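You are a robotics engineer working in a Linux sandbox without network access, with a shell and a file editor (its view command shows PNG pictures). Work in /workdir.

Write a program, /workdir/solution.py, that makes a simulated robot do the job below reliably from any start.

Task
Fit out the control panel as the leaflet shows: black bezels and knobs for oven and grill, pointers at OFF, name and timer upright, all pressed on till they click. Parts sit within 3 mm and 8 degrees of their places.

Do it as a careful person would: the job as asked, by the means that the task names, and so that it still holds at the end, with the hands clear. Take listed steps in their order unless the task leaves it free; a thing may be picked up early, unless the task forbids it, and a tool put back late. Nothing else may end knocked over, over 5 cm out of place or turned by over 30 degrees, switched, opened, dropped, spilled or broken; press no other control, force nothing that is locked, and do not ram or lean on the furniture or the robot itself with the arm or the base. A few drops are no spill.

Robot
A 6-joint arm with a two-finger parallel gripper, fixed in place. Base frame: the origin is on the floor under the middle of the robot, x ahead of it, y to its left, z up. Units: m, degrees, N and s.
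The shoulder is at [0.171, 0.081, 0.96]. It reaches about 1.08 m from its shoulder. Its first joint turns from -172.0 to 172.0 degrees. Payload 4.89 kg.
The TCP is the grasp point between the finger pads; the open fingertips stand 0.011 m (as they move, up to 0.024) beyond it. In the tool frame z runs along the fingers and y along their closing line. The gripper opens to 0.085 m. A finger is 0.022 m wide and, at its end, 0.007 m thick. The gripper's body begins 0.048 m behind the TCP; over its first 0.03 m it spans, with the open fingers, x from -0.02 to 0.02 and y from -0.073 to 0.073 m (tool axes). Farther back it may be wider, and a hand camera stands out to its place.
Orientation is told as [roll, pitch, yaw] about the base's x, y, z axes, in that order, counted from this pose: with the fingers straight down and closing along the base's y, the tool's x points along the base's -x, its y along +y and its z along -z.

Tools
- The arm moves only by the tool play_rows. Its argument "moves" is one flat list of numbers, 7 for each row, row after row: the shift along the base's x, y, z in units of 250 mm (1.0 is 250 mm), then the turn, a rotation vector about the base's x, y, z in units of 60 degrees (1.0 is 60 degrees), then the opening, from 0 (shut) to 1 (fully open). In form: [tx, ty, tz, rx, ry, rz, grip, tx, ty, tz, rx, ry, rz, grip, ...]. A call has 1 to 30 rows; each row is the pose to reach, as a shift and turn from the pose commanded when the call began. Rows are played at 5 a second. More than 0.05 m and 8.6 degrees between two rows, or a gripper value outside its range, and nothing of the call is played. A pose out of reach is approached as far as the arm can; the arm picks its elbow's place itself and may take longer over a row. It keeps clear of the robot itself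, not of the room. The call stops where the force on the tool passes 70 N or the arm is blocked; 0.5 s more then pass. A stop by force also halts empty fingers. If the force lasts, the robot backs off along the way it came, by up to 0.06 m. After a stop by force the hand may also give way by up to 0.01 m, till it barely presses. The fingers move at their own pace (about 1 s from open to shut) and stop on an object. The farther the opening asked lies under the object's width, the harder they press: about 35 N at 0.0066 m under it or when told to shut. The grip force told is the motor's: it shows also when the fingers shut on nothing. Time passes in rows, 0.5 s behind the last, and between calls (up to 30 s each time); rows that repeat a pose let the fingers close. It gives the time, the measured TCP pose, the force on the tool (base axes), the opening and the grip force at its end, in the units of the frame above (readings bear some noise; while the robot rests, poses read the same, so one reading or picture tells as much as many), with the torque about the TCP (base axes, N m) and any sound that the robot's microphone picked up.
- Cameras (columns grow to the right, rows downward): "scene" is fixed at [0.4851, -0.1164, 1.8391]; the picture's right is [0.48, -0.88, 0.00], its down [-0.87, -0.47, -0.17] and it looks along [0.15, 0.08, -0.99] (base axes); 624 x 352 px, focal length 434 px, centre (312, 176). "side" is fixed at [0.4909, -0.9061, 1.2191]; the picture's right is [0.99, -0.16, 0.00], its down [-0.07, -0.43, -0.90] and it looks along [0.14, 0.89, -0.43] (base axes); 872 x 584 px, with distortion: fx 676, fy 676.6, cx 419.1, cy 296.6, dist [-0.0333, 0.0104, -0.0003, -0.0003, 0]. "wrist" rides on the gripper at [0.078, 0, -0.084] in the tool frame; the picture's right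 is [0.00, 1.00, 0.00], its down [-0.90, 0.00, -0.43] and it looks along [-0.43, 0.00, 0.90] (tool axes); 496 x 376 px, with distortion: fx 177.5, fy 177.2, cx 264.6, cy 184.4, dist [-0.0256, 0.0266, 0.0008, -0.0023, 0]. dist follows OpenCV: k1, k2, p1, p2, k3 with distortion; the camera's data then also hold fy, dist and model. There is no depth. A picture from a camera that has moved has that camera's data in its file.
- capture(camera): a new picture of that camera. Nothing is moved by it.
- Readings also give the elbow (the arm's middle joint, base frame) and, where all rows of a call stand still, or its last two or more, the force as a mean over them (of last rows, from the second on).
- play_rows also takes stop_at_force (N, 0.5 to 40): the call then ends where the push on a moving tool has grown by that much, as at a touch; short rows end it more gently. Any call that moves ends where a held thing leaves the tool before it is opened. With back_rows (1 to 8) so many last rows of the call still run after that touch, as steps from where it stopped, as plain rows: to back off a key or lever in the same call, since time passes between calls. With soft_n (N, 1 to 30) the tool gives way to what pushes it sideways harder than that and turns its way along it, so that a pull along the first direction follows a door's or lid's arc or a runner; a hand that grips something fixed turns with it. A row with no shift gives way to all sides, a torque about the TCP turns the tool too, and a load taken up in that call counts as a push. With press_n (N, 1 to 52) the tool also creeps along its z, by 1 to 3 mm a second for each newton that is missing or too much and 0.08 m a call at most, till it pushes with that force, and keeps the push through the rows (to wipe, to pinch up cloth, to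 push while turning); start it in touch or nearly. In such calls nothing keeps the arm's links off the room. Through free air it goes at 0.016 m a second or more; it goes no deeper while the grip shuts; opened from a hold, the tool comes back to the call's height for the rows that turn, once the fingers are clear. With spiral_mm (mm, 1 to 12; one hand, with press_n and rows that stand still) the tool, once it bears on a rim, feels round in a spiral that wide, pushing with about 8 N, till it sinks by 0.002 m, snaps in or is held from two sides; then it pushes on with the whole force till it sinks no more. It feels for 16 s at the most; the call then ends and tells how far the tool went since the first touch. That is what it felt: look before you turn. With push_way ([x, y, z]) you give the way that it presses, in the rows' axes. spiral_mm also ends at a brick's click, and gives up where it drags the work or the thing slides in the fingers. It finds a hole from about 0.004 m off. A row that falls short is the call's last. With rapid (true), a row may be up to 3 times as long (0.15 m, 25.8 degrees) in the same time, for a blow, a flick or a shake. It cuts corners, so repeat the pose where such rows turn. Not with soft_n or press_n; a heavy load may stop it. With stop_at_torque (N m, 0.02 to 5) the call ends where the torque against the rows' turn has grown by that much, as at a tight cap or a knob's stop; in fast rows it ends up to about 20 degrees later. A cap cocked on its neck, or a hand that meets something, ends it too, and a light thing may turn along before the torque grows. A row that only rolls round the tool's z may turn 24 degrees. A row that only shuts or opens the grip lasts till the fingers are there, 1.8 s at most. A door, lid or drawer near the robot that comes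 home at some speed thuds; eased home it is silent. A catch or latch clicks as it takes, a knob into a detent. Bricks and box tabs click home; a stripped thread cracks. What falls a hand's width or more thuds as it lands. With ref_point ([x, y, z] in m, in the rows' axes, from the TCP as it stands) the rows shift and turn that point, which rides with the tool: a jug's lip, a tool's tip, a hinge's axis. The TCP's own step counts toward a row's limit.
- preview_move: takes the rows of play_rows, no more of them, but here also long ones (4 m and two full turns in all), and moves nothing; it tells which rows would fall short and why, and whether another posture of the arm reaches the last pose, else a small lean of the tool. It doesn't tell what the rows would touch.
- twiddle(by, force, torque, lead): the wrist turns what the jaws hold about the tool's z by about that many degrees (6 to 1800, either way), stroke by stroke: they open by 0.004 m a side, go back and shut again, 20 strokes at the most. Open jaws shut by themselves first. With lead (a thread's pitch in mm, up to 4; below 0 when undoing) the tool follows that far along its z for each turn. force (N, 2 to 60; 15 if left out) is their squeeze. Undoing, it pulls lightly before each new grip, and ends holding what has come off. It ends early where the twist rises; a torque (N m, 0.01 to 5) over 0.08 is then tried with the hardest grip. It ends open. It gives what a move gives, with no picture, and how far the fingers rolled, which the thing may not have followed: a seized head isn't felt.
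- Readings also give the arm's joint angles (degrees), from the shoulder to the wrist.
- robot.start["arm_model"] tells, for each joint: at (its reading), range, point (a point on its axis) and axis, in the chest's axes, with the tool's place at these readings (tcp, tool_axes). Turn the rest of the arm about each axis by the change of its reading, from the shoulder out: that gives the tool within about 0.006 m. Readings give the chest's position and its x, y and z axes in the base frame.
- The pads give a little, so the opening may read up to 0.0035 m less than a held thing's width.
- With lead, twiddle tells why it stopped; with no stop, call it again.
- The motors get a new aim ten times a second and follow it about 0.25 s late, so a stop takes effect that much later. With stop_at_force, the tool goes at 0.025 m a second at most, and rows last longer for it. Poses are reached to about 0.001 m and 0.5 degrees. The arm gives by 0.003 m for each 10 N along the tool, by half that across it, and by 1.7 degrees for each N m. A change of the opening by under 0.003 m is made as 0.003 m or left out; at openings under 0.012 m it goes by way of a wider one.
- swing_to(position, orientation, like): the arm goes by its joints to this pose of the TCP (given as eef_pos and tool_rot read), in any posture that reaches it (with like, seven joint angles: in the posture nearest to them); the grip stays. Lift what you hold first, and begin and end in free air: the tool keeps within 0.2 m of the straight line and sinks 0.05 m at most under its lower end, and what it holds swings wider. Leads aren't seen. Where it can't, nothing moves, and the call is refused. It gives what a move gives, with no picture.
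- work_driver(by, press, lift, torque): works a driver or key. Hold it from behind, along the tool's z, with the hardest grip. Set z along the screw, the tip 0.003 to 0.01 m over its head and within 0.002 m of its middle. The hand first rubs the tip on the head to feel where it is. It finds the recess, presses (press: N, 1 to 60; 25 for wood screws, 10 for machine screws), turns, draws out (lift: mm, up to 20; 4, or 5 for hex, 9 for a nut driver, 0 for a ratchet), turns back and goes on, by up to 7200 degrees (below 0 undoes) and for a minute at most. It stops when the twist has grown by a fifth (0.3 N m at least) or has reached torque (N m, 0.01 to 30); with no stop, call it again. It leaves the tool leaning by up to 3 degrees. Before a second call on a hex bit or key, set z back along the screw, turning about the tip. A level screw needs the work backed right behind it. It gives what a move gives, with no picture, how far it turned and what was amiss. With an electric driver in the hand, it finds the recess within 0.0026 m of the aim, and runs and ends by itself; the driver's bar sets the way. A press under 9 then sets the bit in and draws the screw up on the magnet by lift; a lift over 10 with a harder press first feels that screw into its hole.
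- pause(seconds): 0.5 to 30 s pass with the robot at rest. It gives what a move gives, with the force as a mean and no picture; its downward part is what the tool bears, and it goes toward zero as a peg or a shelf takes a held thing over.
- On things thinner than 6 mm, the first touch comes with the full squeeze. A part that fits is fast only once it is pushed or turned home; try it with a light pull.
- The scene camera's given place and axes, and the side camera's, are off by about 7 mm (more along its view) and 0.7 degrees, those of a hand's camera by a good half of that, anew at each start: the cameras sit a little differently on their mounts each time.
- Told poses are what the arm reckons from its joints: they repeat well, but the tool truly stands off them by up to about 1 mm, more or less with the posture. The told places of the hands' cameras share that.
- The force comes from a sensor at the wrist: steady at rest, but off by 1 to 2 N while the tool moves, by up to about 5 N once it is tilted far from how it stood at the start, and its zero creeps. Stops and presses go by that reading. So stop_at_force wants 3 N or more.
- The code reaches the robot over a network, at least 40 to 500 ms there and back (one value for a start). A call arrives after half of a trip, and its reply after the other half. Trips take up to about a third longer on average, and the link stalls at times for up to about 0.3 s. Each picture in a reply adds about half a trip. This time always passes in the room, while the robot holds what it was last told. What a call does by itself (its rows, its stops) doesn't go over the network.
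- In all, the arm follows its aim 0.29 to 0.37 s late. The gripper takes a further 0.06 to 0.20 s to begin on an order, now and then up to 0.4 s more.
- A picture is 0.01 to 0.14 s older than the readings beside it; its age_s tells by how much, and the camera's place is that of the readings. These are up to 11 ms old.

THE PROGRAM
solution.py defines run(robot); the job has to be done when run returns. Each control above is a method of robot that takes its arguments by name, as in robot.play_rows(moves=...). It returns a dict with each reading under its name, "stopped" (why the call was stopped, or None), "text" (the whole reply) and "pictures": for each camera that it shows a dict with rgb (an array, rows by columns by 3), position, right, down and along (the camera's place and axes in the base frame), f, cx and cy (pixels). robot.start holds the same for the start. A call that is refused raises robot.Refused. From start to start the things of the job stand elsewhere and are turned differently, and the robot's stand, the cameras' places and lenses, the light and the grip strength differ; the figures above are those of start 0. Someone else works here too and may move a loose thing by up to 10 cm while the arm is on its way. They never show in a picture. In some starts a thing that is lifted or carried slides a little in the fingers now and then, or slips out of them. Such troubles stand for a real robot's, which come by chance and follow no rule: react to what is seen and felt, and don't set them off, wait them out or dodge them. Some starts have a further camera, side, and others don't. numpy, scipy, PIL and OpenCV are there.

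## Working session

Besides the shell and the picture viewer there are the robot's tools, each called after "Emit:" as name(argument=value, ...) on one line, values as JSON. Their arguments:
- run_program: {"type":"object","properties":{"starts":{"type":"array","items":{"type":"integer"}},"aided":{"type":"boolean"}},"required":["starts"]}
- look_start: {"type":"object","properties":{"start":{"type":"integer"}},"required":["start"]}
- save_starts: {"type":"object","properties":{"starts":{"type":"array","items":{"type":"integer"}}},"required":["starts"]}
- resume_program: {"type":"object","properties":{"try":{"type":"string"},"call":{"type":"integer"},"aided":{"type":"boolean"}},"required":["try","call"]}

Start 0 reads:
time_s: 0.0
eef_pos: [0.3991, -0.2371, 1.0267]
tool_rot: [0.0, 0.0, 0.0]
force: [0.0, 0.0, 0.0]
ft_torque: [0.0, 0.0, 0.0]
gripper_width: 0.0852
finger_force: 0.0
joint angles: [-53.9, -11.6, 0.0, 117.5, 105.9, 90.0, -53.9]
elbow: [0.015, 0.0731, 1.3761]
chest position: [-0.0001, 0.0001, 0.96]
chest axes: [[1.0, 0.0004, 0.0], [-0.0004, 1.0, 0.0], [0.0, 0.0, 1.0]]
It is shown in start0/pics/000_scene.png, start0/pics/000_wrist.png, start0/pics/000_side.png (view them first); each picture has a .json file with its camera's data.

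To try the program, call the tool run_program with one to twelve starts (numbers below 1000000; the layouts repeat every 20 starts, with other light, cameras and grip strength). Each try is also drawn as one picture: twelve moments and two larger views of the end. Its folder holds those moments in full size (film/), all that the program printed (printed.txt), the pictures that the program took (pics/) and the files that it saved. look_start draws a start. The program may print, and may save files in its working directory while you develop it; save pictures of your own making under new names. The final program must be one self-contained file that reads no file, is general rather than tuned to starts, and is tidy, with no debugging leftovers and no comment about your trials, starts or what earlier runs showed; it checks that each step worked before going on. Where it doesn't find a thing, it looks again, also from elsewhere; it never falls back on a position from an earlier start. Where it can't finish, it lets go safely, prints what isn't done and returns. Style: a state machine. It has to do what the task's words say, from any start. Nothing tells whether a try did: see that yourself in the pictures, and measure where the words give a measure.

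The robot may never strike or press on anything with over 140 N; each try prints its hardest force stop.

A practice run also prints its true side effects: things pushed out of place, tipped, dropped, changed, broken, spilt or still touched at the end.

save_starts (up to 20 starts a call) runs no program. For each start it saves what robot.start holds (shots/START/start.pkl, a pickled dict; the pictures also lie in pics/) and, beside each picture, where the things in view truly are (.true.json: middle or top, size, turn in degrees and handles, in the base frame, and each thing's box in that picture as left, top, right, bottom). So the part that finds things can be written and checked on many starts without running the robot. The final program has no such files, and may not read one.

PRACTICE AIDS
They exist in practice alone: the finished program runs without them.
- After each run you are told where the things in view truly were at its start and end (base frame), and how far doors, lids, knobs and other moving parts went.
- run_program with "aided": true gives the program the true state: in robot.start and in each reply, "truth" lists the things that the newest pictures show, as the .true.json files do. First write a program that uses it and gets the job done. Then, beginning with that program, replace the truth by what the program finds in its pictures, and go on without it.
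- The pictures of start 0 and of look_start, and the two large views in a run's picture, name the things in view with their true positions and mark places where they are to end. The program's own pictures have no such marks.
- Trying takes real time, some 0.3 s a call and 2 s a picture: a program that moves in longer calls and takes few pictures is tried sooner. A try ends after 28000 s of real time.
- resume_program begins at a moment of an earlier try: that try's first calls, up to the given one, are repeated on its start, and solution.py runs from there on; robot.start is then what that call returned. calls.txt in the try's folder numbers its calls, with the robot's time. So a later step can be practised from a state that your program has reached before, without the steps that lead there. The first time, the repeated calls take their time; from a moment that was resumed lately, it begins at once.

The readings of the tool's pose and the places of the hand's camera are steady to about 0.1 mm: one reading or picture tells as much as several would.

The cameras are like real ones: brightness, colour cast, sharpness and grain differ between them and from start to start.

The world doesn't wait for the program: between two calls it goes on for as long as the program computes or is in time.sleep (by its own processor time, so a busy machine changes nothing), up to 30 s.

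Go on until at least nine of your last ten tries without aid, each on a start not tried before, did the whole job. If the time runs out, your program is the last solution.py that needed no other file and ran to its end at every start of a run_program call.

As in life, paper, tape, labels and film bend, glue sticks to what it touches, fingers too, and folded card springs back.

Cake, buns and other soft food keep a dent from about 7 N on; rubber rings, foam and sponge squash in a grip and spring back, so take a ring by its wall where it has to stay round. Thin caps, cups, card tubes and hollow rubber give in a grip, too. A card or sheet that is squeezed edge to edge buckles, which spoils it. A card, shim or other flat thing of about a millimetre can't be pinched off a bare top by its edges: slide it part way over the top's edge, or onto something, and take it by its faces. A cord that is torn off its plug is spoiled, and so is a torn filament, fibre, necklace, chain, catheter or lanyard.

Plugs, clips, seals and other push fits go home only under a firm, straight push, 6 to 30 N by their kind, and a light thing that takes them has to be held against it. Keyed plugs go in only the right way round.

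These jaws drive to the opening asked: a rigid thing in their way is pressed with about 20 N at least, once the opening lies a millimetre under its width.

```bash
cd /workdir; ls -laR . | head -50; for f in start0/pics/*.json; do echo $f; cat $f; echo; done; nproc; free -g; python3 -c "import cv2, numpy, scipy; print(cv2.__version__, numpy.__version__, scipy.__version__)"
```

```text
.:
total 16
drwxr-xr-x  4 agent agent 4096 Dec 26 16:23 .
drwxr-xr-x 22 root  root  4096 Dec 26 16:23 ..
drwxr-xr-x  2 agent agent 4096 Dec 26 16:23 pics
drwxr-xr-x  3 agent agent 4096 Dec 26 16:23 start0

./pics:
total 8
drwxr-xr-x 2 agent agent 4096 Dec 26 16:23 .
drwxr-xr-x 4 agent agent 4096 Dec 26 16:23 ..

./start0:
total 12
drwxr-xr-x 3 agent agent 4096 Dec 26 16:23 .
drwxr-xr-x 4 agent agent 4096 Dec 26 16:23 ..
drwxr-xr-x 2 agent agent 4096 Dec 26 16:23 pics

./start0/pics:
total 1312
drwxr-xr-x 2 agent agent   4096 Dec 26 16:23 .
drwxr-xr-x 3 agent agent   4096 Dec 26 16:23 ..
-rw-r--r-- 1 agent agent    199 Jan  1  1970 000_scene.json
-rw-r--r-- 1 agent agent 392757 Jan  1  1970 000_scene.png
-rw-r--r-- 1 agent agent    279 Jan  1  1970 000_side.json
-rw-r--r-- 1 agent agent 676380 Jan  1  1970 000_side.png
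-rw-r--r-- 1 agent agent    274 Jan  1  1970 000_wrist.json
-rw-r--r-- 1 agent agent 245815 Jan  1  1970 000_wrist.png
start0/pics/000_scene.json
{"position": [0.4851, -0.1164, 1.8391], "right": [0.4792, -0.8777, 0.0], "down": [-0.8653, -0.4724, -0.1677], "along": [0.1472, 0.0804, -0.9858], "f": 434.3, "cx": 312.0, "cy": 176.0, "age_s": 0.055}
start0/pics/000_side.json
{"position": [0.4909, -0.9061, 1.2191], "right": [0.9873, -0.1587, 0.0], "down": [-0.0686, -0.4268, -0.9017], "along": [0.1431, 0.8903, -0.4323], "f": 676.0, "cx": 419.1, "cy": 296.6, "fy": 676.6, "dist": [-0.0333, 0.0104, -0.0003, -0.0003, 0], "model": "radial", "age_s": 0.088}
start0/pics/000_wrist.json
{"position": [0.3205, -0.237, 1.1114], "right": [-0.0008, 1.0, 0.0002], "down": [0.9028, 0.0006, 0.4299], "along": [0.4299, 0.0006, -0.9028], "f": 177.5, "cx": 264.6, "cy": 184.4, "fy": 177.2, "dist": [-0.0256, 0.0266, 0.0008, -0.0023, 0], "model": "radial", "age_s": 0.028}
2
               total        used        free      shared  buff/cache   available
Mem:               3           0           3           0           0           3
Swap:              0           0           0
4.12.0 2.3.5 1.16.1
```

View /workdir/start0/pics/000_scene.png

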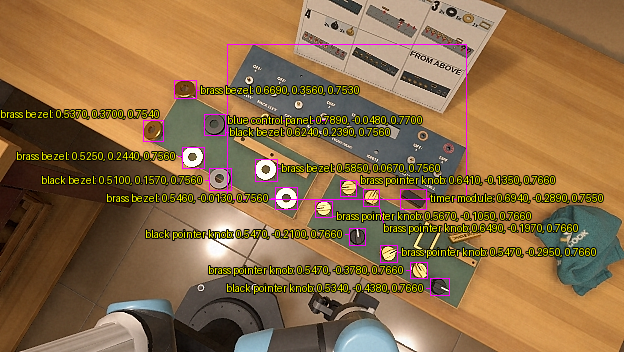

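View /workdir/start0/pics/000_wrist.png

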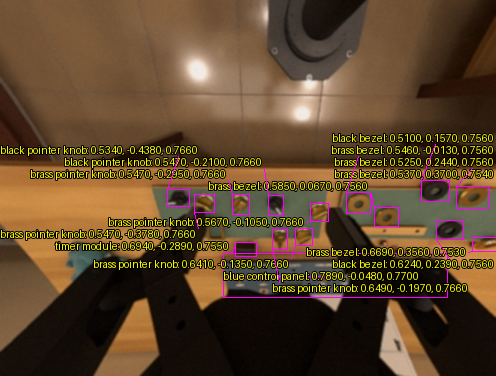

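View /workdir/start0/pics/000_side.png

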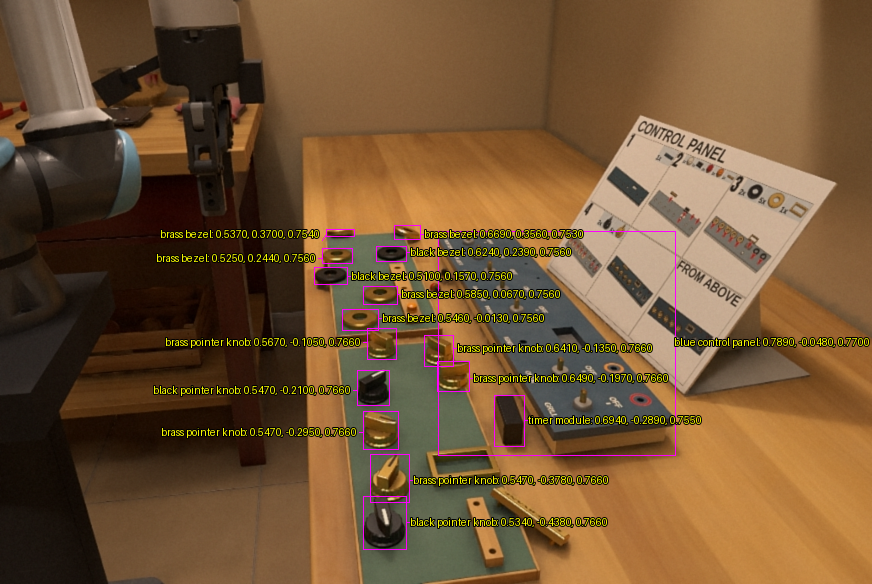

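Emit:
save_starts(starts=[0,1,2,3,4,5,6,7,8,9,10,11,12,13,14,15,16,17,18,19])

```text
shots/0: start.pkl, pics/000_scene.true.json, pics/000_wrist.true.json, pics/000_side.true.json
shots/1: start.pkl, pics/000_scene.true.json, pics/000_wrist.true.json, pics/000_side.true.json
shots/2: start.pkl, pics/000_scene.true.json, pics/000_wrist.true.json, pics/000_side.true.json
shots/3: start.pkl, pics/000_scene.true.json, pics/000_wrist.true.json, pics/000_side.true.json
shots/4: start.pkl, pics/000_scene.true.json, pics/000_wrist.true.json, pics/000_side.true.json
shots/5: start.pkl, pics/000_scene.true.json, pics/000_wrist.true.json, pics/000_side.true.json
shots/6: start.pkl, pics/000_scene.true.json, pics/000_wrist.true.json, pics/000_side.true.json
shots/7: start.pkl, pics/000_scene.true.json, pics/000_wrist.true.json, pics/000_side.true.json
shots/8: start.pkl, pics/000_scene.true.json, pics/000_wrist.true.json, pics/000_side.true.json
shots/9: start.pkl, pics/000_scene.true.json, pics/000_wrist.true.json, pics/000_side.true.json
shots/10: start.pkl, pics/000_scene.true.json, pics/000_wrist.true.json, pics/000_side.true.json
shots/11: start.pkl, pics/000_scene.true.json, pics/000_wrist.true.json, pics/000_side.true.json
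shots/12: start.pkl, pics/000_scene.true.json, pics/000_wrist.true.json, pics/000_side.true.json
shots/13: start.pkl, pics/000_scene.true.json, pics/000_wrist.true.json, pics/000_side.true.json
shots/14: start.pkl, pics/000_scene.true.json, pics/000_wrist.true.json, pics/000_side.true.json
shots/15: start.pkl, pics/000_scene.true.json, pics/000_wrist.true.json, pics/000_side.true.json
shots/16: start.pkl, pics/000_scene.true.json, pics/000_wrist.true.json, pics/000_side.true.json
shots/17: start.pkl, pics/000_scene.true.json, pics/000_wrist.true.json, pics/000_side.true.json
shots/18: start.pkl, pics/000_scene.true.json, pics/000_wrist.true.json, pics/000_side.true.json
shots/19: start.pkl, pics/000_scene.true.json, pics/000_wrist.true.json, pics/000_side.true.json
```

```bash
cd /workdir; ls -la shots/0 shots/0/pics; cat shots/0/pics/000_scene.true.json; echo; python3 -c "
import pickle
d=pickle.load(open('shots/0/start.pkl','rb'))
for k,v in d.items():
    if k=='pictures':
        for c,p in v.items(): print(c,{a:(b if a!='rgb' else b.shape) for a,b in p.items()})
    else: print(k,v)
"
```

```text
shots/0:
total 2700
drwxr-xr-x  3 agent agent    4096 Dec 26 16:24 .
drwxr-xr-x 22 agent agent    4096 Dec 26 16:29 ..
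drwxr-xr-x  2 agent agent    4096 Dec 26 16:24 pics
-rw-r--r--  1 agent agent 2749451 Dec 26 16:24 start.pkl

shots/0/pics:
total 1304
drwxr-xr-x 2 agent agent   4096 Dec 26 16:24 .
drwxr-xr-x 3 agent agent   4096 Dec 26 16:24 ..
-rw-r--r-- 1 agent agent    199 Jan  1  1970 000_scene.json
-rw-r--r-- 1 agent agent 378742 Jan  1  1970 000_scene.png
-rw-r--r-- 1 agent agent   2831 Jan  1  1970 000_scene.true.json
-rw-r--r-- 1 agent agent    279 Jan  1  1970 000_side.json
-rw-r--r-- 1 agent agent 685522 Jan  1  1970 000_side.png
-rw-r--r-- 1 agent agent   2834 Jan  1  1970 000_side.true.json
-rw-r--r-- 1 agent agent    274 Jan  1  1970 000_wrist.json
-rw-r--r-- 1 agent agent 231844 Jan  1  1970 000_wrist.png
-rw-r--r-- 1 agent agent   2834 Jan  1  1970 000_wrist.true.json
{"time_s": 0.0, "things": [{"name": "blue control panel", "centre": [0.789, -0.048, 0.77], "size": [0.598, 0.14, 0.06], "yaw": -89.0, "tilt": 0, "foot_top_z": [0.74, 0.8], "box": [227, 44, 466, 199]}, {"name": "brass bezel", "centre": [0.537, 0.37, 0.754], "size": [0.054, 0.054, 0.009], "yaw": 6.0, "tilt": 22, "foot_top_z": [0.739, 0.769], "box": [143, 120, 163, 141]}, {"name": "brass bezel", "centre": [0.525, 0.244, 0.756], "size": [0.054, 0.054, 0.009], "yaw": 147.0, "tilt": 0, "foot_top_z": [0.752, 0.761], "box": [182, 147, 204, 168]}, {"name": "brass bezel", "centre": [0.585, 0.067, 0.756], "size": [0.054, 0.054, 0.009], "yaw": 33.0, "tilt": 0, "foot_top_z": [0.752, 0.761], "box": [255, 159, 277, 181]}, {"name": "brass bezel", "centre": [0.546, -0.013, 0.756], "size": [0.054, 0.054, 0.009], "yaw": -90.0, "tilt": 0, "foot_top_z": [0.752, 0.761], "box": [275, 187, 297, 209]}, {"name": "brass bezel", "centre": [0.669, 0.356, 0.753], "size": [0.054, 0.054, 0.009], "yaw": 22.0, "tilt": 21, "foot_top_z": [0.739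, 0.768], "box": [174, 80, 196, 98]}, {"name": "black bezel", "centre": [0.51, 0.157, 0.756], "size": [0.054, 0.054, 0.009], "yaw": 122.0, "tilt": 0, "foot_top_z": [0.752, 0.761], "box": [209, 168, 231, 190]}, {"name": "black bezel", "centre": [0.624, 0.239, 0.756], "size": [0.054, 0.054, 0.009], "yaw": -90.0, "tilt": 0, "foot_top_z": [0.752, 0.761], "box": [204, 114, 225, 135]}, {"name": "timer module", "centre": [0.694, -0.289, 0.755], "size": [0.056, 0.03, 0.022], "yaw": 86.0, "tilt": 90, "foot_top_z": [0.74, 0.77], "box": [400, 189, 426, 209]}, {"name": "brass pointer knob", "centre": [0.567, -0.105, 0.766], "size": [0.039, 0.04, 0.028], "yaw": 36.0, "tilt": 0, "foot_top_z": [0.752, 0.78], "box": [315, 201, 332, 217]}, {"name": "brass pointer knob", "centre": [0.547, -0.295, 0.766], "size": [0.039, 0.04, 0.028], "yaw": -125.0, "tilt": 0, "foot_top_z": [0.752, 0.78], "box": [380, 245, 397, 262]}, {"name": "brass pointer knob", "centre": [0.547, -0.378, 0.766], "size": [0.039, 0.04, 0.028], "yaw": -30.0, "tilt": 0, "foot_top_z": [0.752, 0.78], "box": [410, 262, 427, 278]}, {"name": "brass pointer knob", "centre": [0.641, -0.135, 0.766], "size": [0.039, 0.04, 0.028], "yaw": 36.0, "tilt": 0, "foot_top_z": [0.752, 0.78], "box": [340, 180, 356, 196]}, {"name": "brass pointer knob", "centre": [0.649, -0.197, 0.766], "size": [0.039, 0.04, 0.028], "yaw": -91.0, "tilt": 0, "foot_top_z": [0.752, 0.78], "box": [363, 189, 379, 206]}, {"name": "black pointer knob", "centre": [0.547, -0.21, 0.766], "size": [0.039, 0.04, 0.028], "yaw": -55.0, "tilt": 0, "foot_top_z": [0.752, 0.78], "box": [349, 228, 365, 245]}, {"name": "black pointer knob", "centre": [0.534, -0.438, 0.766], "size": [0.039, 0.04, 0.028], "yaw": -176.0, "tilt": 0, "foot_top_z": [0.752, 0.78], "box": [430, 278, 449, 295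]}]}
stopped None
text time_s: 0.0
eef_pos: [0.3991, -0.2371, 1.0267]
tool_rot: [0.0, 0.0, 0.0]
force: [0.0, 0.0, 0.0]
ft_torque: [0.0, 0.0, 0.0]
gripper_width: 0.0852
finger_force: 0.0
joint angles: [-53.9, -11.6, 0.0, 117.5, 105.9, 90.0, -53.9]
elbow: [0.015, 0.0731, 1.3761]
chest position: [-0.0001, 0.0001, 0.96]
chest axes: [[1.0, 0.0004, 0.0], [-0.0004, 1.0, 0.0], [0.0, 0.0, 1.0]]
time_s 0.0
eef_pos [0.3991, -0.2371, 1.0267]
tool_rot [0.0, 0.0, 0.0]
force [0.0, 0.0, 0.0]
ft_torque [0.0, 0.0, 0.0]
gripper_width 0.0852
finger_force 0.0
joint angles [-53.9, -11.6, 0.0, 117.5, 105.9, 90.0, -53.9]
elbow [0.015, 0.0731, 1.3761]
chest position [-0.0001, 0.0001, 0.96]
chest axes [[1.0, 0.0004, 0.0], [-0.0004, 1.0, 0.0], [0.0, 0.0, 1.0]]
scene {'position': array([ 0.4851, -0.1164,  1.8391]), 'right': array([ 0.4792, -0.8777,  0.    ]), 'down': array([-0.8653, -0.4724, -0.1677]), 'along': array([ 0.1472,  0.0804, -0.9858]), 'f': 434.3, 'cx': 312.0, 'cy': 176.0, 'age_s': 0.055, 'rgb': (352, 624, 3)}
wrist {'position': array([ 0.3205, -0.237 ,  1.1114]), 'right': array([-8.e-04,  1.e+00,  2.e-04]), 'down': array([9.028e-01, 6.000e-04, 4.299e-01]), 'along': array([ 4.299e-01,  6.000e-04, -9.028e-01]), 'f': 177.5, 'cx': 264.6, 'cy': 184.4, 'fy': 177.2, 'dist': array([-0.0256,  0.0266,  0.0008, -0.0023,  0.    ]), 'model': 'radial', 'age_s': 0.028, 'rgb': (376, 496, 3)}
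side {'position': array([ 0.4909, -0.9061,  1.2191]), 'right': array([ 0.9873, -0.1587,  0.    ]), 'down': array([-0.0686, -0.4268, -0.9017]), 'along': array([ 0.1431,  0.8903, -0.4323]), 'f': 676.0, 'cx': 419.1, 'cy': 296.6, 'fy': 676.6, 'dist': array([-0.0333,  0.0104, -0.0003, -0.0003,  0.    ]), 'model': 'radial', 'age_s': 0.088, 'rgb': (584, 872, 3)}
arm_model {'at': [-53.88, -11.59, 0.0, 117.53, 105.92, 90.0, -53.89], 'range': [[-170.0, 170.0], [-95.0, 112.0], [0.0, 0.0], [2.0, 164.0], [-66.0, 273.0], [-170.0, 170.0], [-175.0, 175.0]], 'point': [[0.06, 0.0, 0.0], [0.1715, 0.0813, 0.0], [0.1715, 0.0813, 0.0], [0.0153, 0.0731, 0.4163], [0.2375, -0.2314, 0.3087], [0.3401, -0.1565, 0.3087], [0.399, -0.2373, 0.2086]], 'axis': [[0.0, 0.0, 1.0], [0.8078, 0.5894, 0.0], [0.0, 0.0, 0.0], [0.8078, 0.5894, 0.0], [-0.8078, -0.5894, 0.0], [-0.5894, 0.8078, 0.0005], [-0.0003, 0.0004, -1.0]], 'slides': [False, False, False, False, False, False, False], 'tcp': [0.399, -0.2372, 0.0666], 'tool_axes': [[-1.0, -0.0001, 0.0003], [-0.0001, 1.0, 0.0004], [-0.0003, 0.0004, -1.0]]}
```

```bash
cd /workdir; mkdir -p v; python3 -c "
import cv2
a=cv2.imread('shots/0/pics/000_scene.png'); cv2.imwrite('v/a.png',cv2.resize(a[0:310,120:520],None,fx=4,fy=4,interpolation=cv2.INTER_CUBIC))
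a=cv2.imread('shots/0/pics/000_side.png'); cv2.imwrite('v/b.png',cv2.resize(a[100:584,290:872],None,fx=2.6,fy=2.6,interpolation=cv2.INTER_CUBIC))
a=cv2.imread('shots/0/pics/000_wrist.png'); cv2.imwrite('v/c.png',cv2.resize(a,None,fx=3,fy=3,interpolation=cv2.INTER_CUBIC))
"
```

```text
(no output)
```

View /workdir/v/a.png

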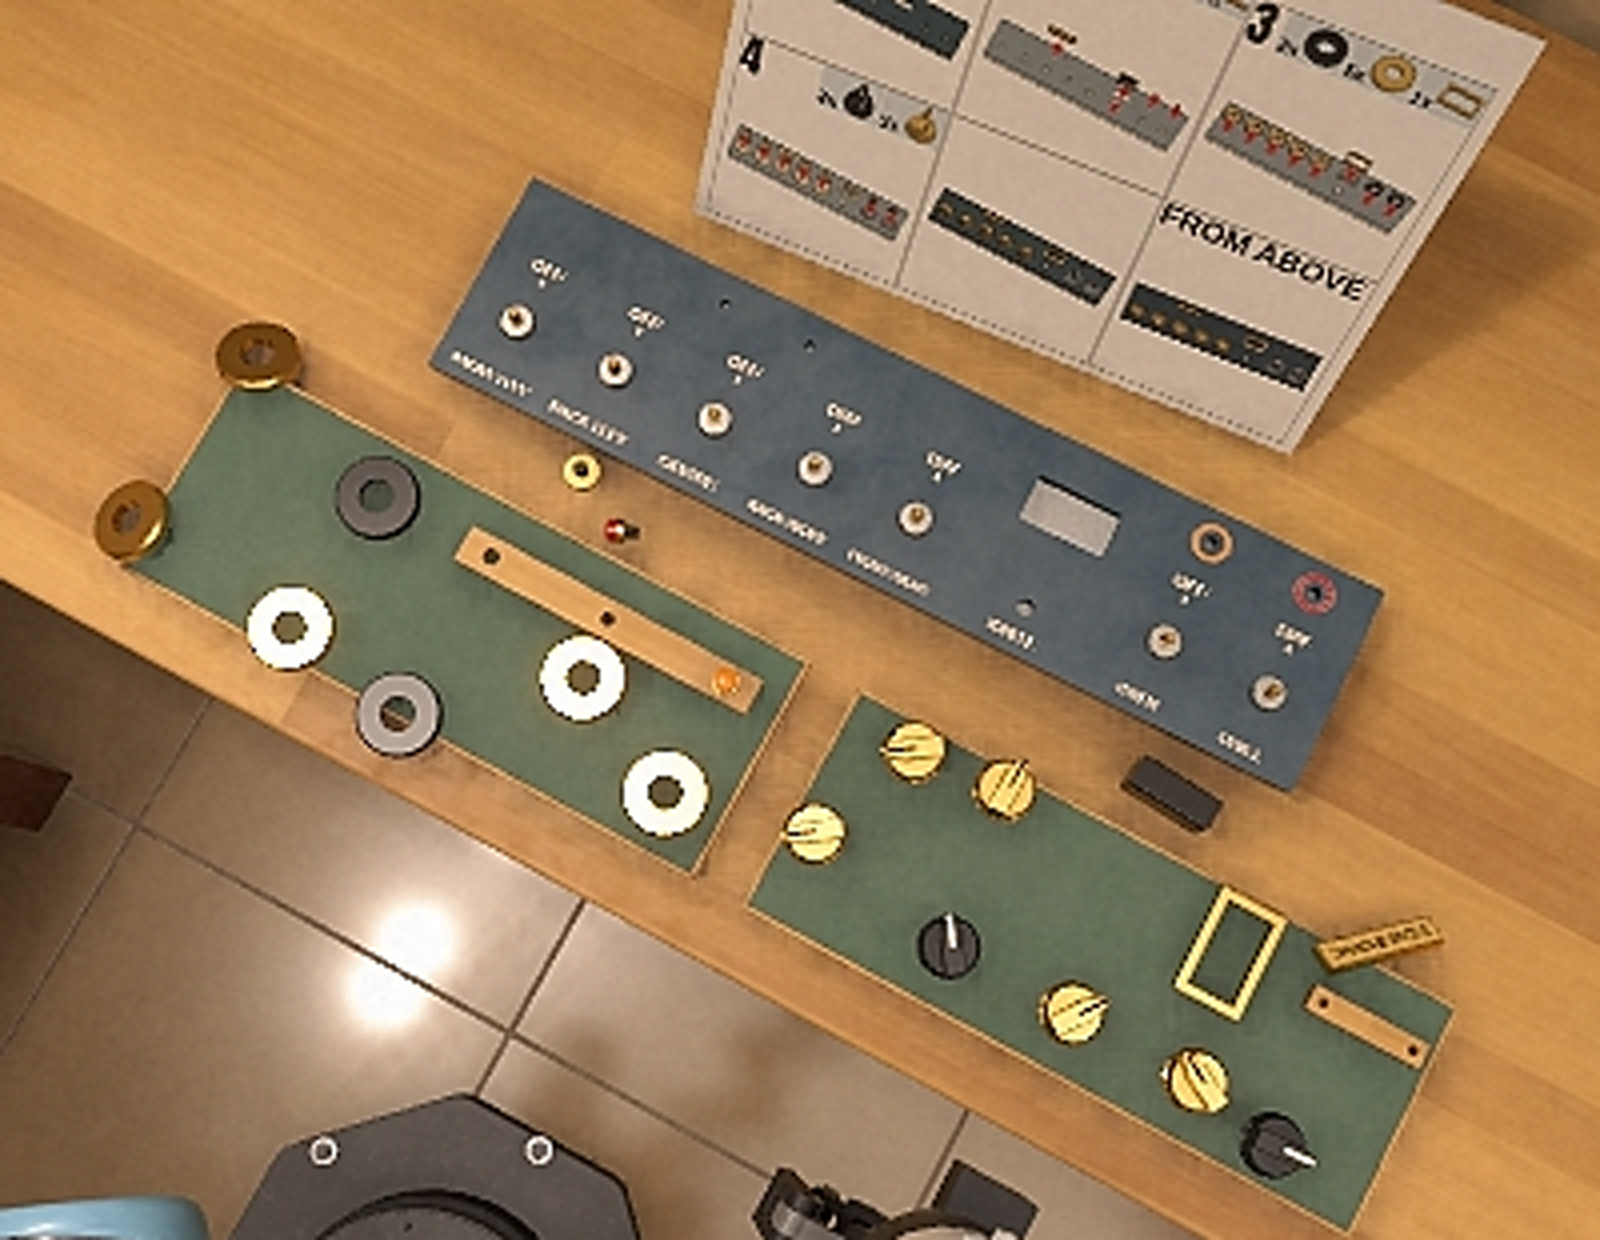

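View /workdir/v/b.png

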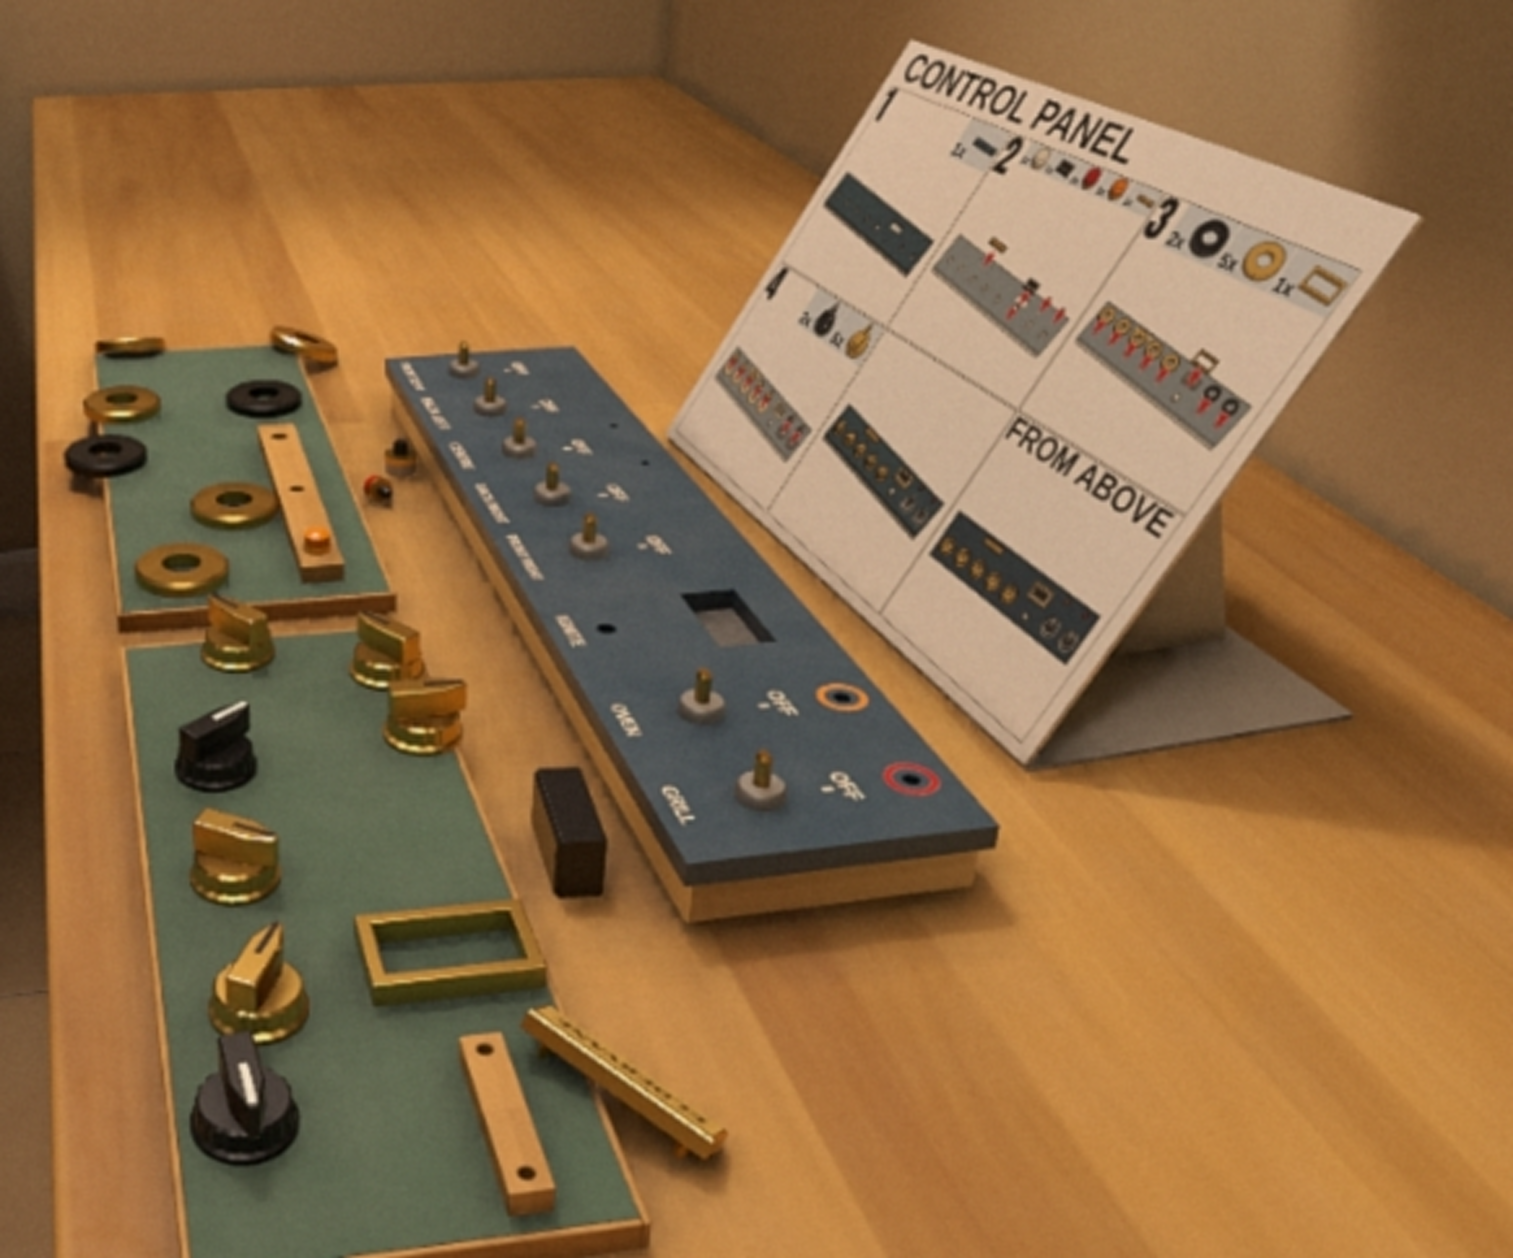

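View /workdir/v/c.png

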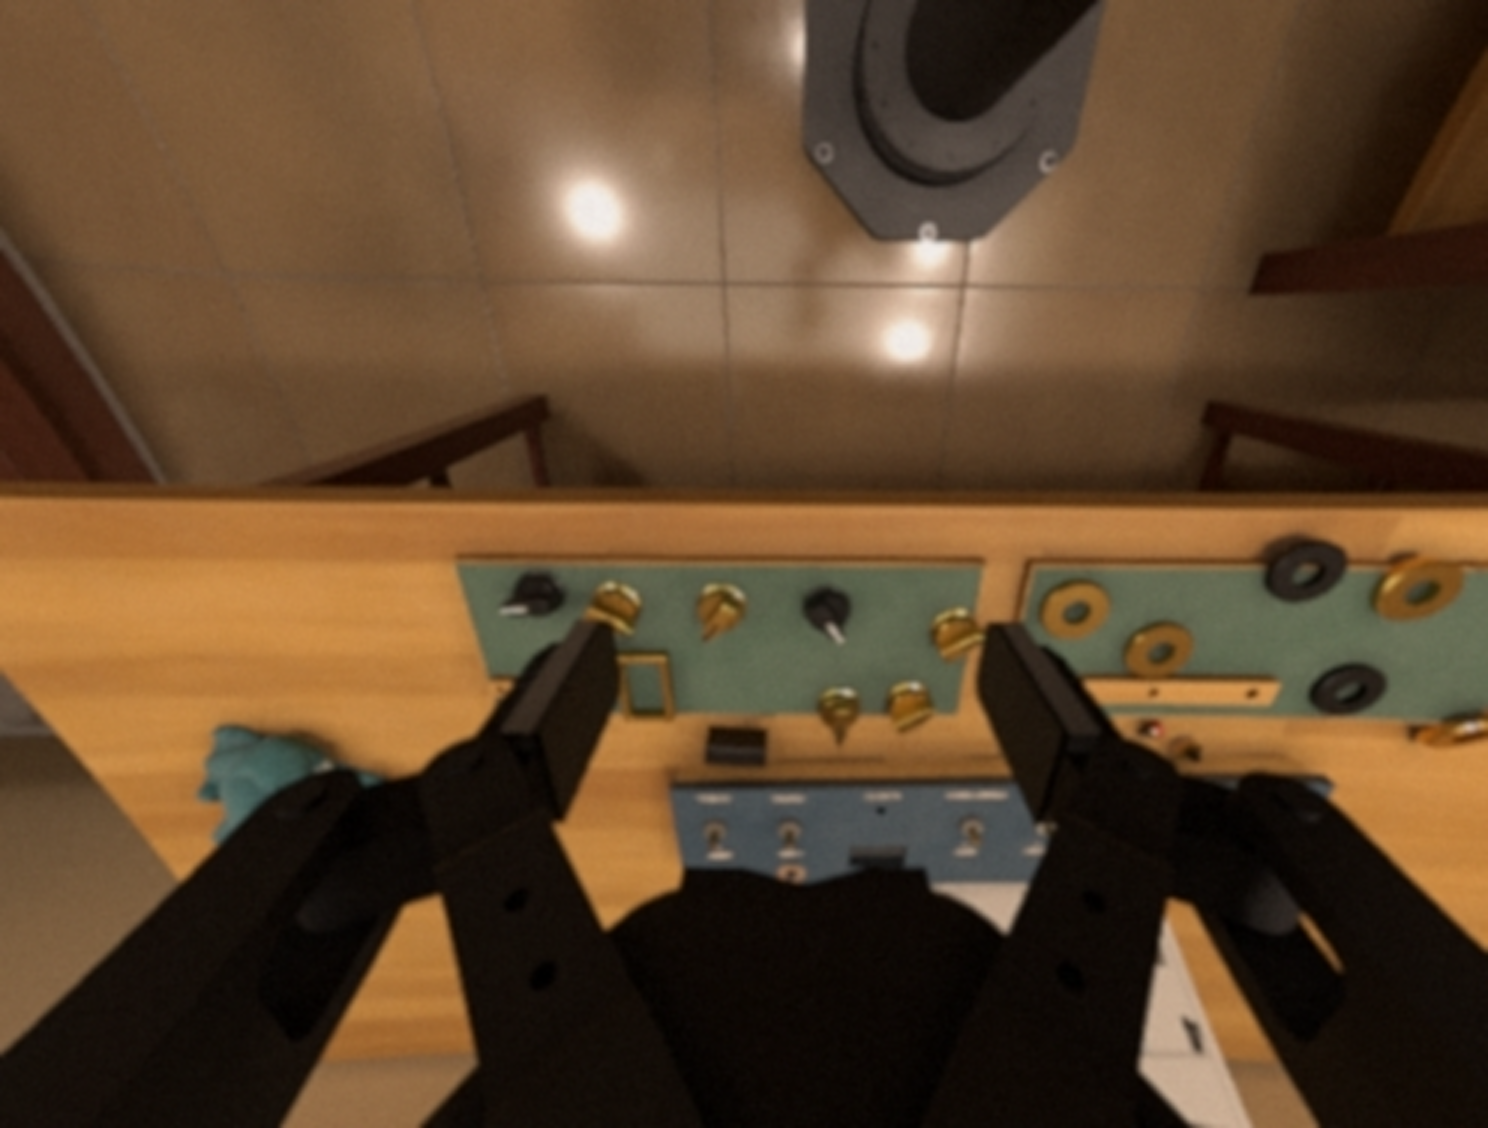

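```bash
cd /workdir; cat > vis_common.py <<'E'
import pickle, json, numpy as np, cv2
def load(s):
    return pickle.load(open(f'/workdir/shots/{s}/start.pkl','rb'))
def truth(s):
    return json.load(open(f'/workdir/shots/{s}/pics/000_scene.true.json'))['things']
def project(cam,P):
    P=np.asarray(P,float)-np.asarray(cam['position'])
    z=P@np.asarray(cam['along']); x=P@np.asarray(cam['right'])/z; y=P@np.asarray(cam['down'])/z
    if 'dist' in cam:
        k1,k2,p1,p2,k3=cam['dist']; r2=x*x+y*y; q=1+r2*(k1+r2*(k2+r2*k3))
        x,y=x*q+2*p1*x*y+p2*(r2+2*x*x), y*q+p1*(r2+2*y*y)+2*p2*x*y
    return np.stack([cam['cx']+cam['f']*x, cam['cy']+cam.get('fy',cam['f'])*y],-1)
def ortho(cam,x0,x1,y0,y1,z,res):
    xs=np.arange(x1,x0,-res); ys=np.arange(y1,y0,-res)
    X,Y=np.meshgrid(xs,ys,indexing='ij')
    uv=project(cam,np.stack([X,Y,np.full_like(X,z)],-1)).astype(np.float32)
    return cv2.remap(cam['rgb'],uv[...,0]-0.5,uv[...,1]-0.5,cv2.INTER_CUBIC)
E
python3 -c "
from vis_common import *
for s in range(20):
    d=load(s); print(s, d['eef_pos'], d['tool_rot'], {c:(np.round(p['position'],2).tolist(),p['rgb'].shape[:2],p['f']) for c,p in d['pictures'].items()})
    for t in truth(s):
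        if 'panel' in t['name'] or 'timer' in t['name'] or t['tilt']>0 or not ('bezel' in t['name'] or 'knob' in t['name']): print('    ',t['name'],t['centre'],t['size'],t['yaw'],t['tilt'],t['foot_top_z'])
"
```

```text
0 [0.3991, -0.2371, 1.0267] [0.0, 0.0, 0.0] {'scene': ([0.49, -0.12, 1.84], (352, 624), 434.3), 'wrist': ([0.32, -0.24, 1.11], (376, 496), 177.5), 'side': ([0.49, -0.91, 1.22], (584, 872), 676.0)}
     blue control panel [0.789, -0.048, 0.77] [0.598, 0.14, 0.06] -89.0 0 [0.74, 0.8]
     brass bezel [0.537, 0.37, 0.754] [0.054, 0.054, 0.009] 6.0 22 [0.739, 0.769]
     brass bezel [0.669, 0.356, 0.753] [0.054, 0.054, 0.009] 22.0 21 [0.739, 0.768]
     timer module [0.694, -0.289, 0.755] [0.056, 0.03, 0.022] 86.0 90 [0.74, 0.77]
1 [0.5335, 0.1706, 1.0458] [0.0, 0.1, -0.1] {'scene': ([0.42, -0.48, 2.12], (352, 624), 483.6), 'wrist': ([0.46, 0.17, 1.13], (376, 496), 177.5), 'side': ([0.16, 0.66, 1.09], (584, 872), 726.1)}
     blue control panel [0.839, -0.071, 0.77] [0.598, 0.14, 0.06] -88.0 0 [0.74, 0.8]
     timer module [0.626, -0.283, 0.763] [0.056, 0.03, 0.022] 111.0 0 [0.752, 0.774]
     brass pointer knob [0.548, -0.303, 0.763] [0.039, 0.04, 0.028] -84.0 34 [0.739, 0.787]
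2 [0.3946, -0.3875, 1.0995] [0.0, 0.0, 0.0] {'scene': ([0.42, 0.26, 1.84], (352, 624), 423.2), 'wrist': ([0.32, -0.39, 1.18], (376, 496), 177.5), 'side': ([0.53, 0.94, 1.24], (584, 872), 675.2)}
     blue control panel [0.892, 0.049, 0.77] [0.598, 0.14, 0.06] -92.0 0 [0.74, 0.8]
     brass bezel [0.602, 0.411, 0.755] [0.054, 0.054, 0.009] 93.0 23 [0.739, 0.77]
     timer module [0.588, -0.397, 0.757] [0.056, 0.03, 0.022] 121.0 33 [0.739, 0.774]
     black pointer knob [0.688, -0.414, 0.762] [0.039, 0.04, 0.028] 149.0 35 [0.734, 0.789]
3 [0.4762, -0.3459, 1.0786] [0.0, 0.0, 0.0] {'scene': ([0.47, -0.04, 1.86], (352, 624), 402.3), 'wrist': ([0.4, -0.35, 1.16], (376, 496), 177.5), 'side': ([0.16, 0.66, 1.23], (584, 872), 666.6)}
     blue control panel [0.838, -0.074, 0.77] [0.598, 0.14, 0.06] -89.0 0 [0.74, 0.8]
     timer module [0.674, -0.283, 0.763] [0.056, 0.03, 0.022] -90.0 0 [0.752, 0.774]
     black pointer knob [0.638, -0.514, 0.762] [0.039, 0.04, 0.028] -33.0 29 [0.736, 0.787]
4 [0.3291, -0.3281, 1.0283] [-0.1, 0.0, 0.1] {'scene': ([0.42, -0.03, 1.85], (352, 624), 445.7), 'wrist': ([0.25, -0.33, 1.11], (376, 496), 177.5), 'side': ([0.02, 0.62, 1.1], (584, 872), 781.8)}
     blue control panel [0.824, -0.034, 0.77] [0.598, 0.14, 0.06] -89.0 0 [0.74, 0.8]
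     brass bezel [0.573, 0.367, 0.755] [0.054, 0.054, 0.009] -81.0 25 [0.738, 0.772]
     brass bezel [0.708, 0.358, 0.754] [0.054, 0.054, 0.009] -34.0 24 [0.737, 0.772]
     timer module [0.674, -0.283, 0.763] [0.056, 0.03, 0.022] -90.0 0 [0.752, 0.774]
5 [0.3582, -0.4763, 1.0874] [0.0, 0.0, -0.1] {'scene': ([0.59, -0.07, 1.85], (352, 624), 411.8), 'wrist': ([0.28, -0.48, 1.17], (376, 496), 177.5), 'side': ([0.26, 0.62, 1.08], (584, 872), 749.7)}
     blue control panel [0.94, -0.173, 0.77] [0.598, 0.14, 0.06] -92.0 0 [0.74, 0.8]
     timer module [0.774, -0.383, 0.763] [0.056, 0.03, 0.022] -90.0 0 [0.752, 0.774]
     black pointer knob [0.684, -0.614, 0.762] [0.039, 0.04, 0.028] 2.0 28 [0.74, 0.784]
6 [0.3251, -0.3936, 1.0477] [0.0, 0.1, 0.1] {'scene': ([0.51, -0.15, 1.84], (352, 624), 389.6), 'wrist': ([0.25, -0.39, 1.13], (376, 496), 177.5), 'side': ([0.09, 0.54, 1.13], (584, 872), 704.8)}
     blue control panel [0.832, -0.197, 0.77] [0.598, 0.14, 0.06] -91.0 0 [0.74, 0.8]
     timer module [0.674, -0.383, 0.763] [0.056, 0.03, 0.022] -90.0 0 [0.752, 0.774]
7 [0.5749, -0.1782, 0.9999] [-0.1, 0.0, 0.1] {'scene': ([0.45, 0.24, 1.81], (352, 624), 386.3), 'wrist': ([0.5, -0.18, 1.08], (376, 496), 177.5), 'side': ([0.46, 0.88, 1.2], (584, 872), 632.6)}
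     blue control panel [0.841, -0.015, 0.77] [0.598, 0.14, 0.06] -92.0 0 [0.74, 0.8]
     brass bezel [0.7, 0.414, 0.756] [0.054, 0.054, 0.009] 79.0 4 [0.75, 0.763]
     timer module [0.697, -0.232, 0.763] [0.056, 0.03, 0.022] 93.0 0 [0.752, 0.774]
8 [0.4552, -0.3896, 1.0387] [0.0, 0.0, 0.0] {'scene': ([0.64, -0.1, 1.87], (352, 624), 456.5), 'wrist': ([0.38, -0.39, 1.12], (376, 496), 177.5), 'side': ([0.58, 0.84, 1.31], (584, 872), 636.3)}
     blue control panel [0.979, -0.014, 0.77] [0.598, 0.14, 0.06] -90.0 0 [0.74, 0.8]
     black bezel [0.702, 0.207, 0.754] [0.054, 0.054, 0.009] 76.0 24 [0.737, 0.772]
     timer module [0.848, -0.252, 0.763] [0.056, 0.03, 0.022] 137.0 0 [0.752, 0.774]
9 [0.367, -0.2656, 1.0578] [0.0, 0.0, 0.0] {'scene': ([0.27, 0.14, 2.13], (352, 624), 483.6), 'wrist': ([0.29, -0.27, 1.14], (376, 496), 177.5), 'side': ([0.65, -1.38, 1.14], (584, 872), 781.8)}
     blue control panel [0.814, -0.103, 0.77] [0.598, 0.14, 0.06] -90.0 0 [0.74, 0.8]
     timer module [0.674, -0.333, 0.763] [0.056, 0.03, 0.022] -90.0 0 [0.752, 0.774]
10 [0.5697, -0.1958, 1.0744] [-0.1, 0.1, 0.2] {'scene': ([0.47, 0.26, 1.79], (352, 624), 358.8), 'wrist': ([0.49, -0.2, 1.16], (376, 496), 177.5), 'side': ([0.02, 0.6, 1.08], (584, 872), 781.8)}
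     blue control panel [0.839, -0.066, 0.77] [0.598, 0.14, 0.06] -89.0 0 [0.74, 0.8]
     timer module [0.671, -0.284, 0.763] [0.056, 0.03, 0.022] -89.0 0 [0.752, 0.774]
11 [0.3241, -0.4369, 1.1009] [0.0, 0.0, 0.1] {'scene': ([0.51, -0.02, 1.86], (352, 624), 420.5), 'wrist': ([0.25, -0.44, 1.19], (376, 496), 177.5), 'side': ([0.36, 1.06, 1.41], (584, 872), 781.8)}
     blue control panel [0.836, -0.125, 0.77] [0.598, 0.14, 0.06] -89.0 0 [0.74, 0.8]
     timer module [0.674, -0.333, 0.763] [0.056, 0.03, 0.022] -90.0 0 [0.752, 0.774]
     brass pointer knob [0.722, -0.188, 0.763] [0.039, 0.04, 0.028] 99.0 33 [0.739, 0.787]
12 [0.5081, -0.3117, 1.079] [0.0, 0.0, 0.0] {'scene': ([0.59, 0.02, 1.84], (352, 624), 413.9), 'wrist': ([0.43, -0.31, 1.16], (376, 496), 177.5), 'side': ([0.68, 0.78, 1.25], (584, 872), 626.5)}
     blue control panel [0.926, -0.066, 0.77] [0.598, 0.14, 0.06] -91.0 0 [0.74, 0.8]
     timer module [0.788, -0.284, 0.763] [0.056, 0.03, 0.022] 140.0 0 [0.752, 0.774]
     black pointer knob [0.693, -0.513, 0.762] [0.039, 0.04, 0.028] 137.0 33 [0.735, 0.789]
13 [0.6396, 0.017, 0.995] [0.0, 0.0, 0.1] {'scene': ([0.94, -0.29, 1.79], (352, 624), 429.4), 'wrist': ([0.56, 0.02, 1.08], (376, 496), 177.5), 'side': ([0.46, -0.97, 1.12], (584, 872), 714.0)}
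     blue control panel [0.886, -0.073, 0.77] [0.598, 0.14, 0.06] -92.0 0 [0.74, 0.8]
     brass bezel [0.766, 0.285, 0.756] [0.054, 0.054, 0.009] 1.0 26 [0.739, 0.772]
     timer module [0.724, -0.333, 0.763] [0.056, 0.03, 0.022] -90.0 0 [0.752, 0.774]
14 [0.3059, -0.4181, 1.0364] [0.0, 0.0, 0.0] {'scene': ([0.65, -0.22, 1.85], (352, 624), 332.3), 'wrist': ([0.23, -0.42, 1.12], (376, 496), 177.5), 'side': ([0.55, -0.99, 1.2], (584, 872), 664.6)}
     blue control panel [0.824, -0.098, 0.77] [0.598, 0.14, 0.06] -90.0 0 [0.74, 0.8]
     brass bezel [0.718, 0.295, 0.754] [0.054, 0.054, 0.009] -71.0 24 [0.736, 0.773]
     timer module [0.687, -0.342, 0.763] [0.056, 0.03, 0.022] -92.0 0 [0.752, 0.774]
15 [0.4902, -0.1779, 1.0397] [-0.1, 0.0, 0.1] {'scene': ([0.46, -0.0, 1.84], (352, 624), 386.4), 'wrist': ([0.41, -0.18, 1.12], (376, 496), 177.5), 'side': ([0.14, 0.6, 1.22], (584, 872), 644.3)}
     blue control panel [0.777, -0.167, 0.77] [0.598, 0.14, 0.06] -92.0 0 [0.74, 0.8]
     brass bezel [0.67, 0.23, 0.754] [0.054, 0.054, 0.009] -14.0 23 [0.737, 0.771]
     timer module [0.641, -0.391, 0.763] [0.056, 0.03, 0.022] -165.0 0 [0.752, 0.774]
16 [0.4232, 0.3238, 1.0406] [0.0, -0.1, 0.1] {'scene': ([0.26, -0.15, 2.16], (352, 624), 483.6), 'wrist': ([0.35, 0.32, 1.13], (376, 496), 177.5), 'side': ([0.46, 0.83, 1.14], (584, 872), 710.0)}
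     blue control panel [0.985, -0.047, 0.77] [0.598, 0.14, 0.06] -90.0 0 [0.74, 0.8]
     timer module [0.782, -0.294, 0.763] [0.056, 0.03, 0.022] 138.0 0 [0.752, 0.774]
     brass pointer knob [0.699, -0.286, 0.763] [0.039, 0.04, 0.028] -63.0 39 [0.735, 0.791]
     brass pointer knob [0.697, -0.364, 0.762] [0.039, 0.04, 0.028] -59.0 33 [0.736, 0.789]
17 [0.4232, -0.293, 1.0169] [-0.1, -0.1, 0.0] {'scene': ([0.57, -0.04, 1.85], (352, 624), 381.8), 'wrist': ([0.35, -0.29, 1.1], (376, 496), 177.5), 'side': ([0.14, 1.07, 1.11], (584, 872), 781.8)}
     blue control panel [0.788, -0.104, 0.77] [0.598, 0.14, 0.06] -88.0 0 [0.74, 0.8]
     timer module [0.66, -0.325, 0.763] [0.056, 0.03, 0.022] 56.0 0 [0.752, 0.774]
     brass pointer knob [0.498, -0.354, 0.762] [0.039, 0.04, 0.028] -40.0 31 [0.736, 0.788]
18 [0.5155, -0.0655, 1.0302] [0.0, 0.0, 0.1] {'scene': ([0.52, -0.16, 1.83], (352, 624), 457.5), 'wrist': ([0.44, -0.07, 1.12], (376, 496), 177.5), 'side': ([-0.16, 0.81, 1.15], (584, 872), 781.8)}
     blue control panel [0.896, -0.059, 0.77] [0.598, 0.14, 0.06] -91.0 0 [0.74, 0.8]
     timer module [0.792, -0.264, 0.755] [0.056, 0.03, 0.022] -92.0 90 [0.74, 0.77]
     black pointer knob [0.598, -0.462, 0.763] [0.039, 0.04, 0.028] -43.0 34 [0.736, 0.79]
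19 [0.4515, -0.3351, 1.0065] [-0.1, 0.0, 0.1] {'scene': ([0.44, 0.21, 1.78], (352, 624), 383.0), 'wrist': ([0.37, -0.34, 1.09], (376, 496), 177.5), 'side': ([0.12, 0.64, 1.13], (584, 872), 691.7)}
     blue control panel [0.783, -0.094, 0.77] [0.598, 0.14, 0.06] -90.0 0 [0.74, 0.8]
     brass bezel [0.504, 0.289, 0.756] [0.054, 0.054, 0.009] 109.0 27 [0.736, 0.775]
     timer module [0.665, -0.333, 0.763] [0.056, 0.03, 0.022] -45.0 0 [0.752, 0.774]
```

```bash
cd /workdir; python3 -c "
from vis_common import *
for k in range(5):
    ims=[]
    for s in range(4*k,4*k+4):
        d=load(s); T=truth(s); p=T[0]['centre']
        kn=[t['centre'] for t in T]
        im=ortho(d['pictures']['scene'],p[0]-0.40,p[0]+0.10,p[1]-0.55,p[1]+0.55,0.756,0.00115)
        im=cv2.resize(im,(956,435)); cv2.putText(im,str(s),(5,25),0,1,(255,255,255),2); ims.append(im)
    cv2.imwrite(f'v/o{k}.png',np.vstack([np.hstack(ims[:2]),np.hstack(ims[2:])])[...,::-1])
"
```

```text
(no output)
```

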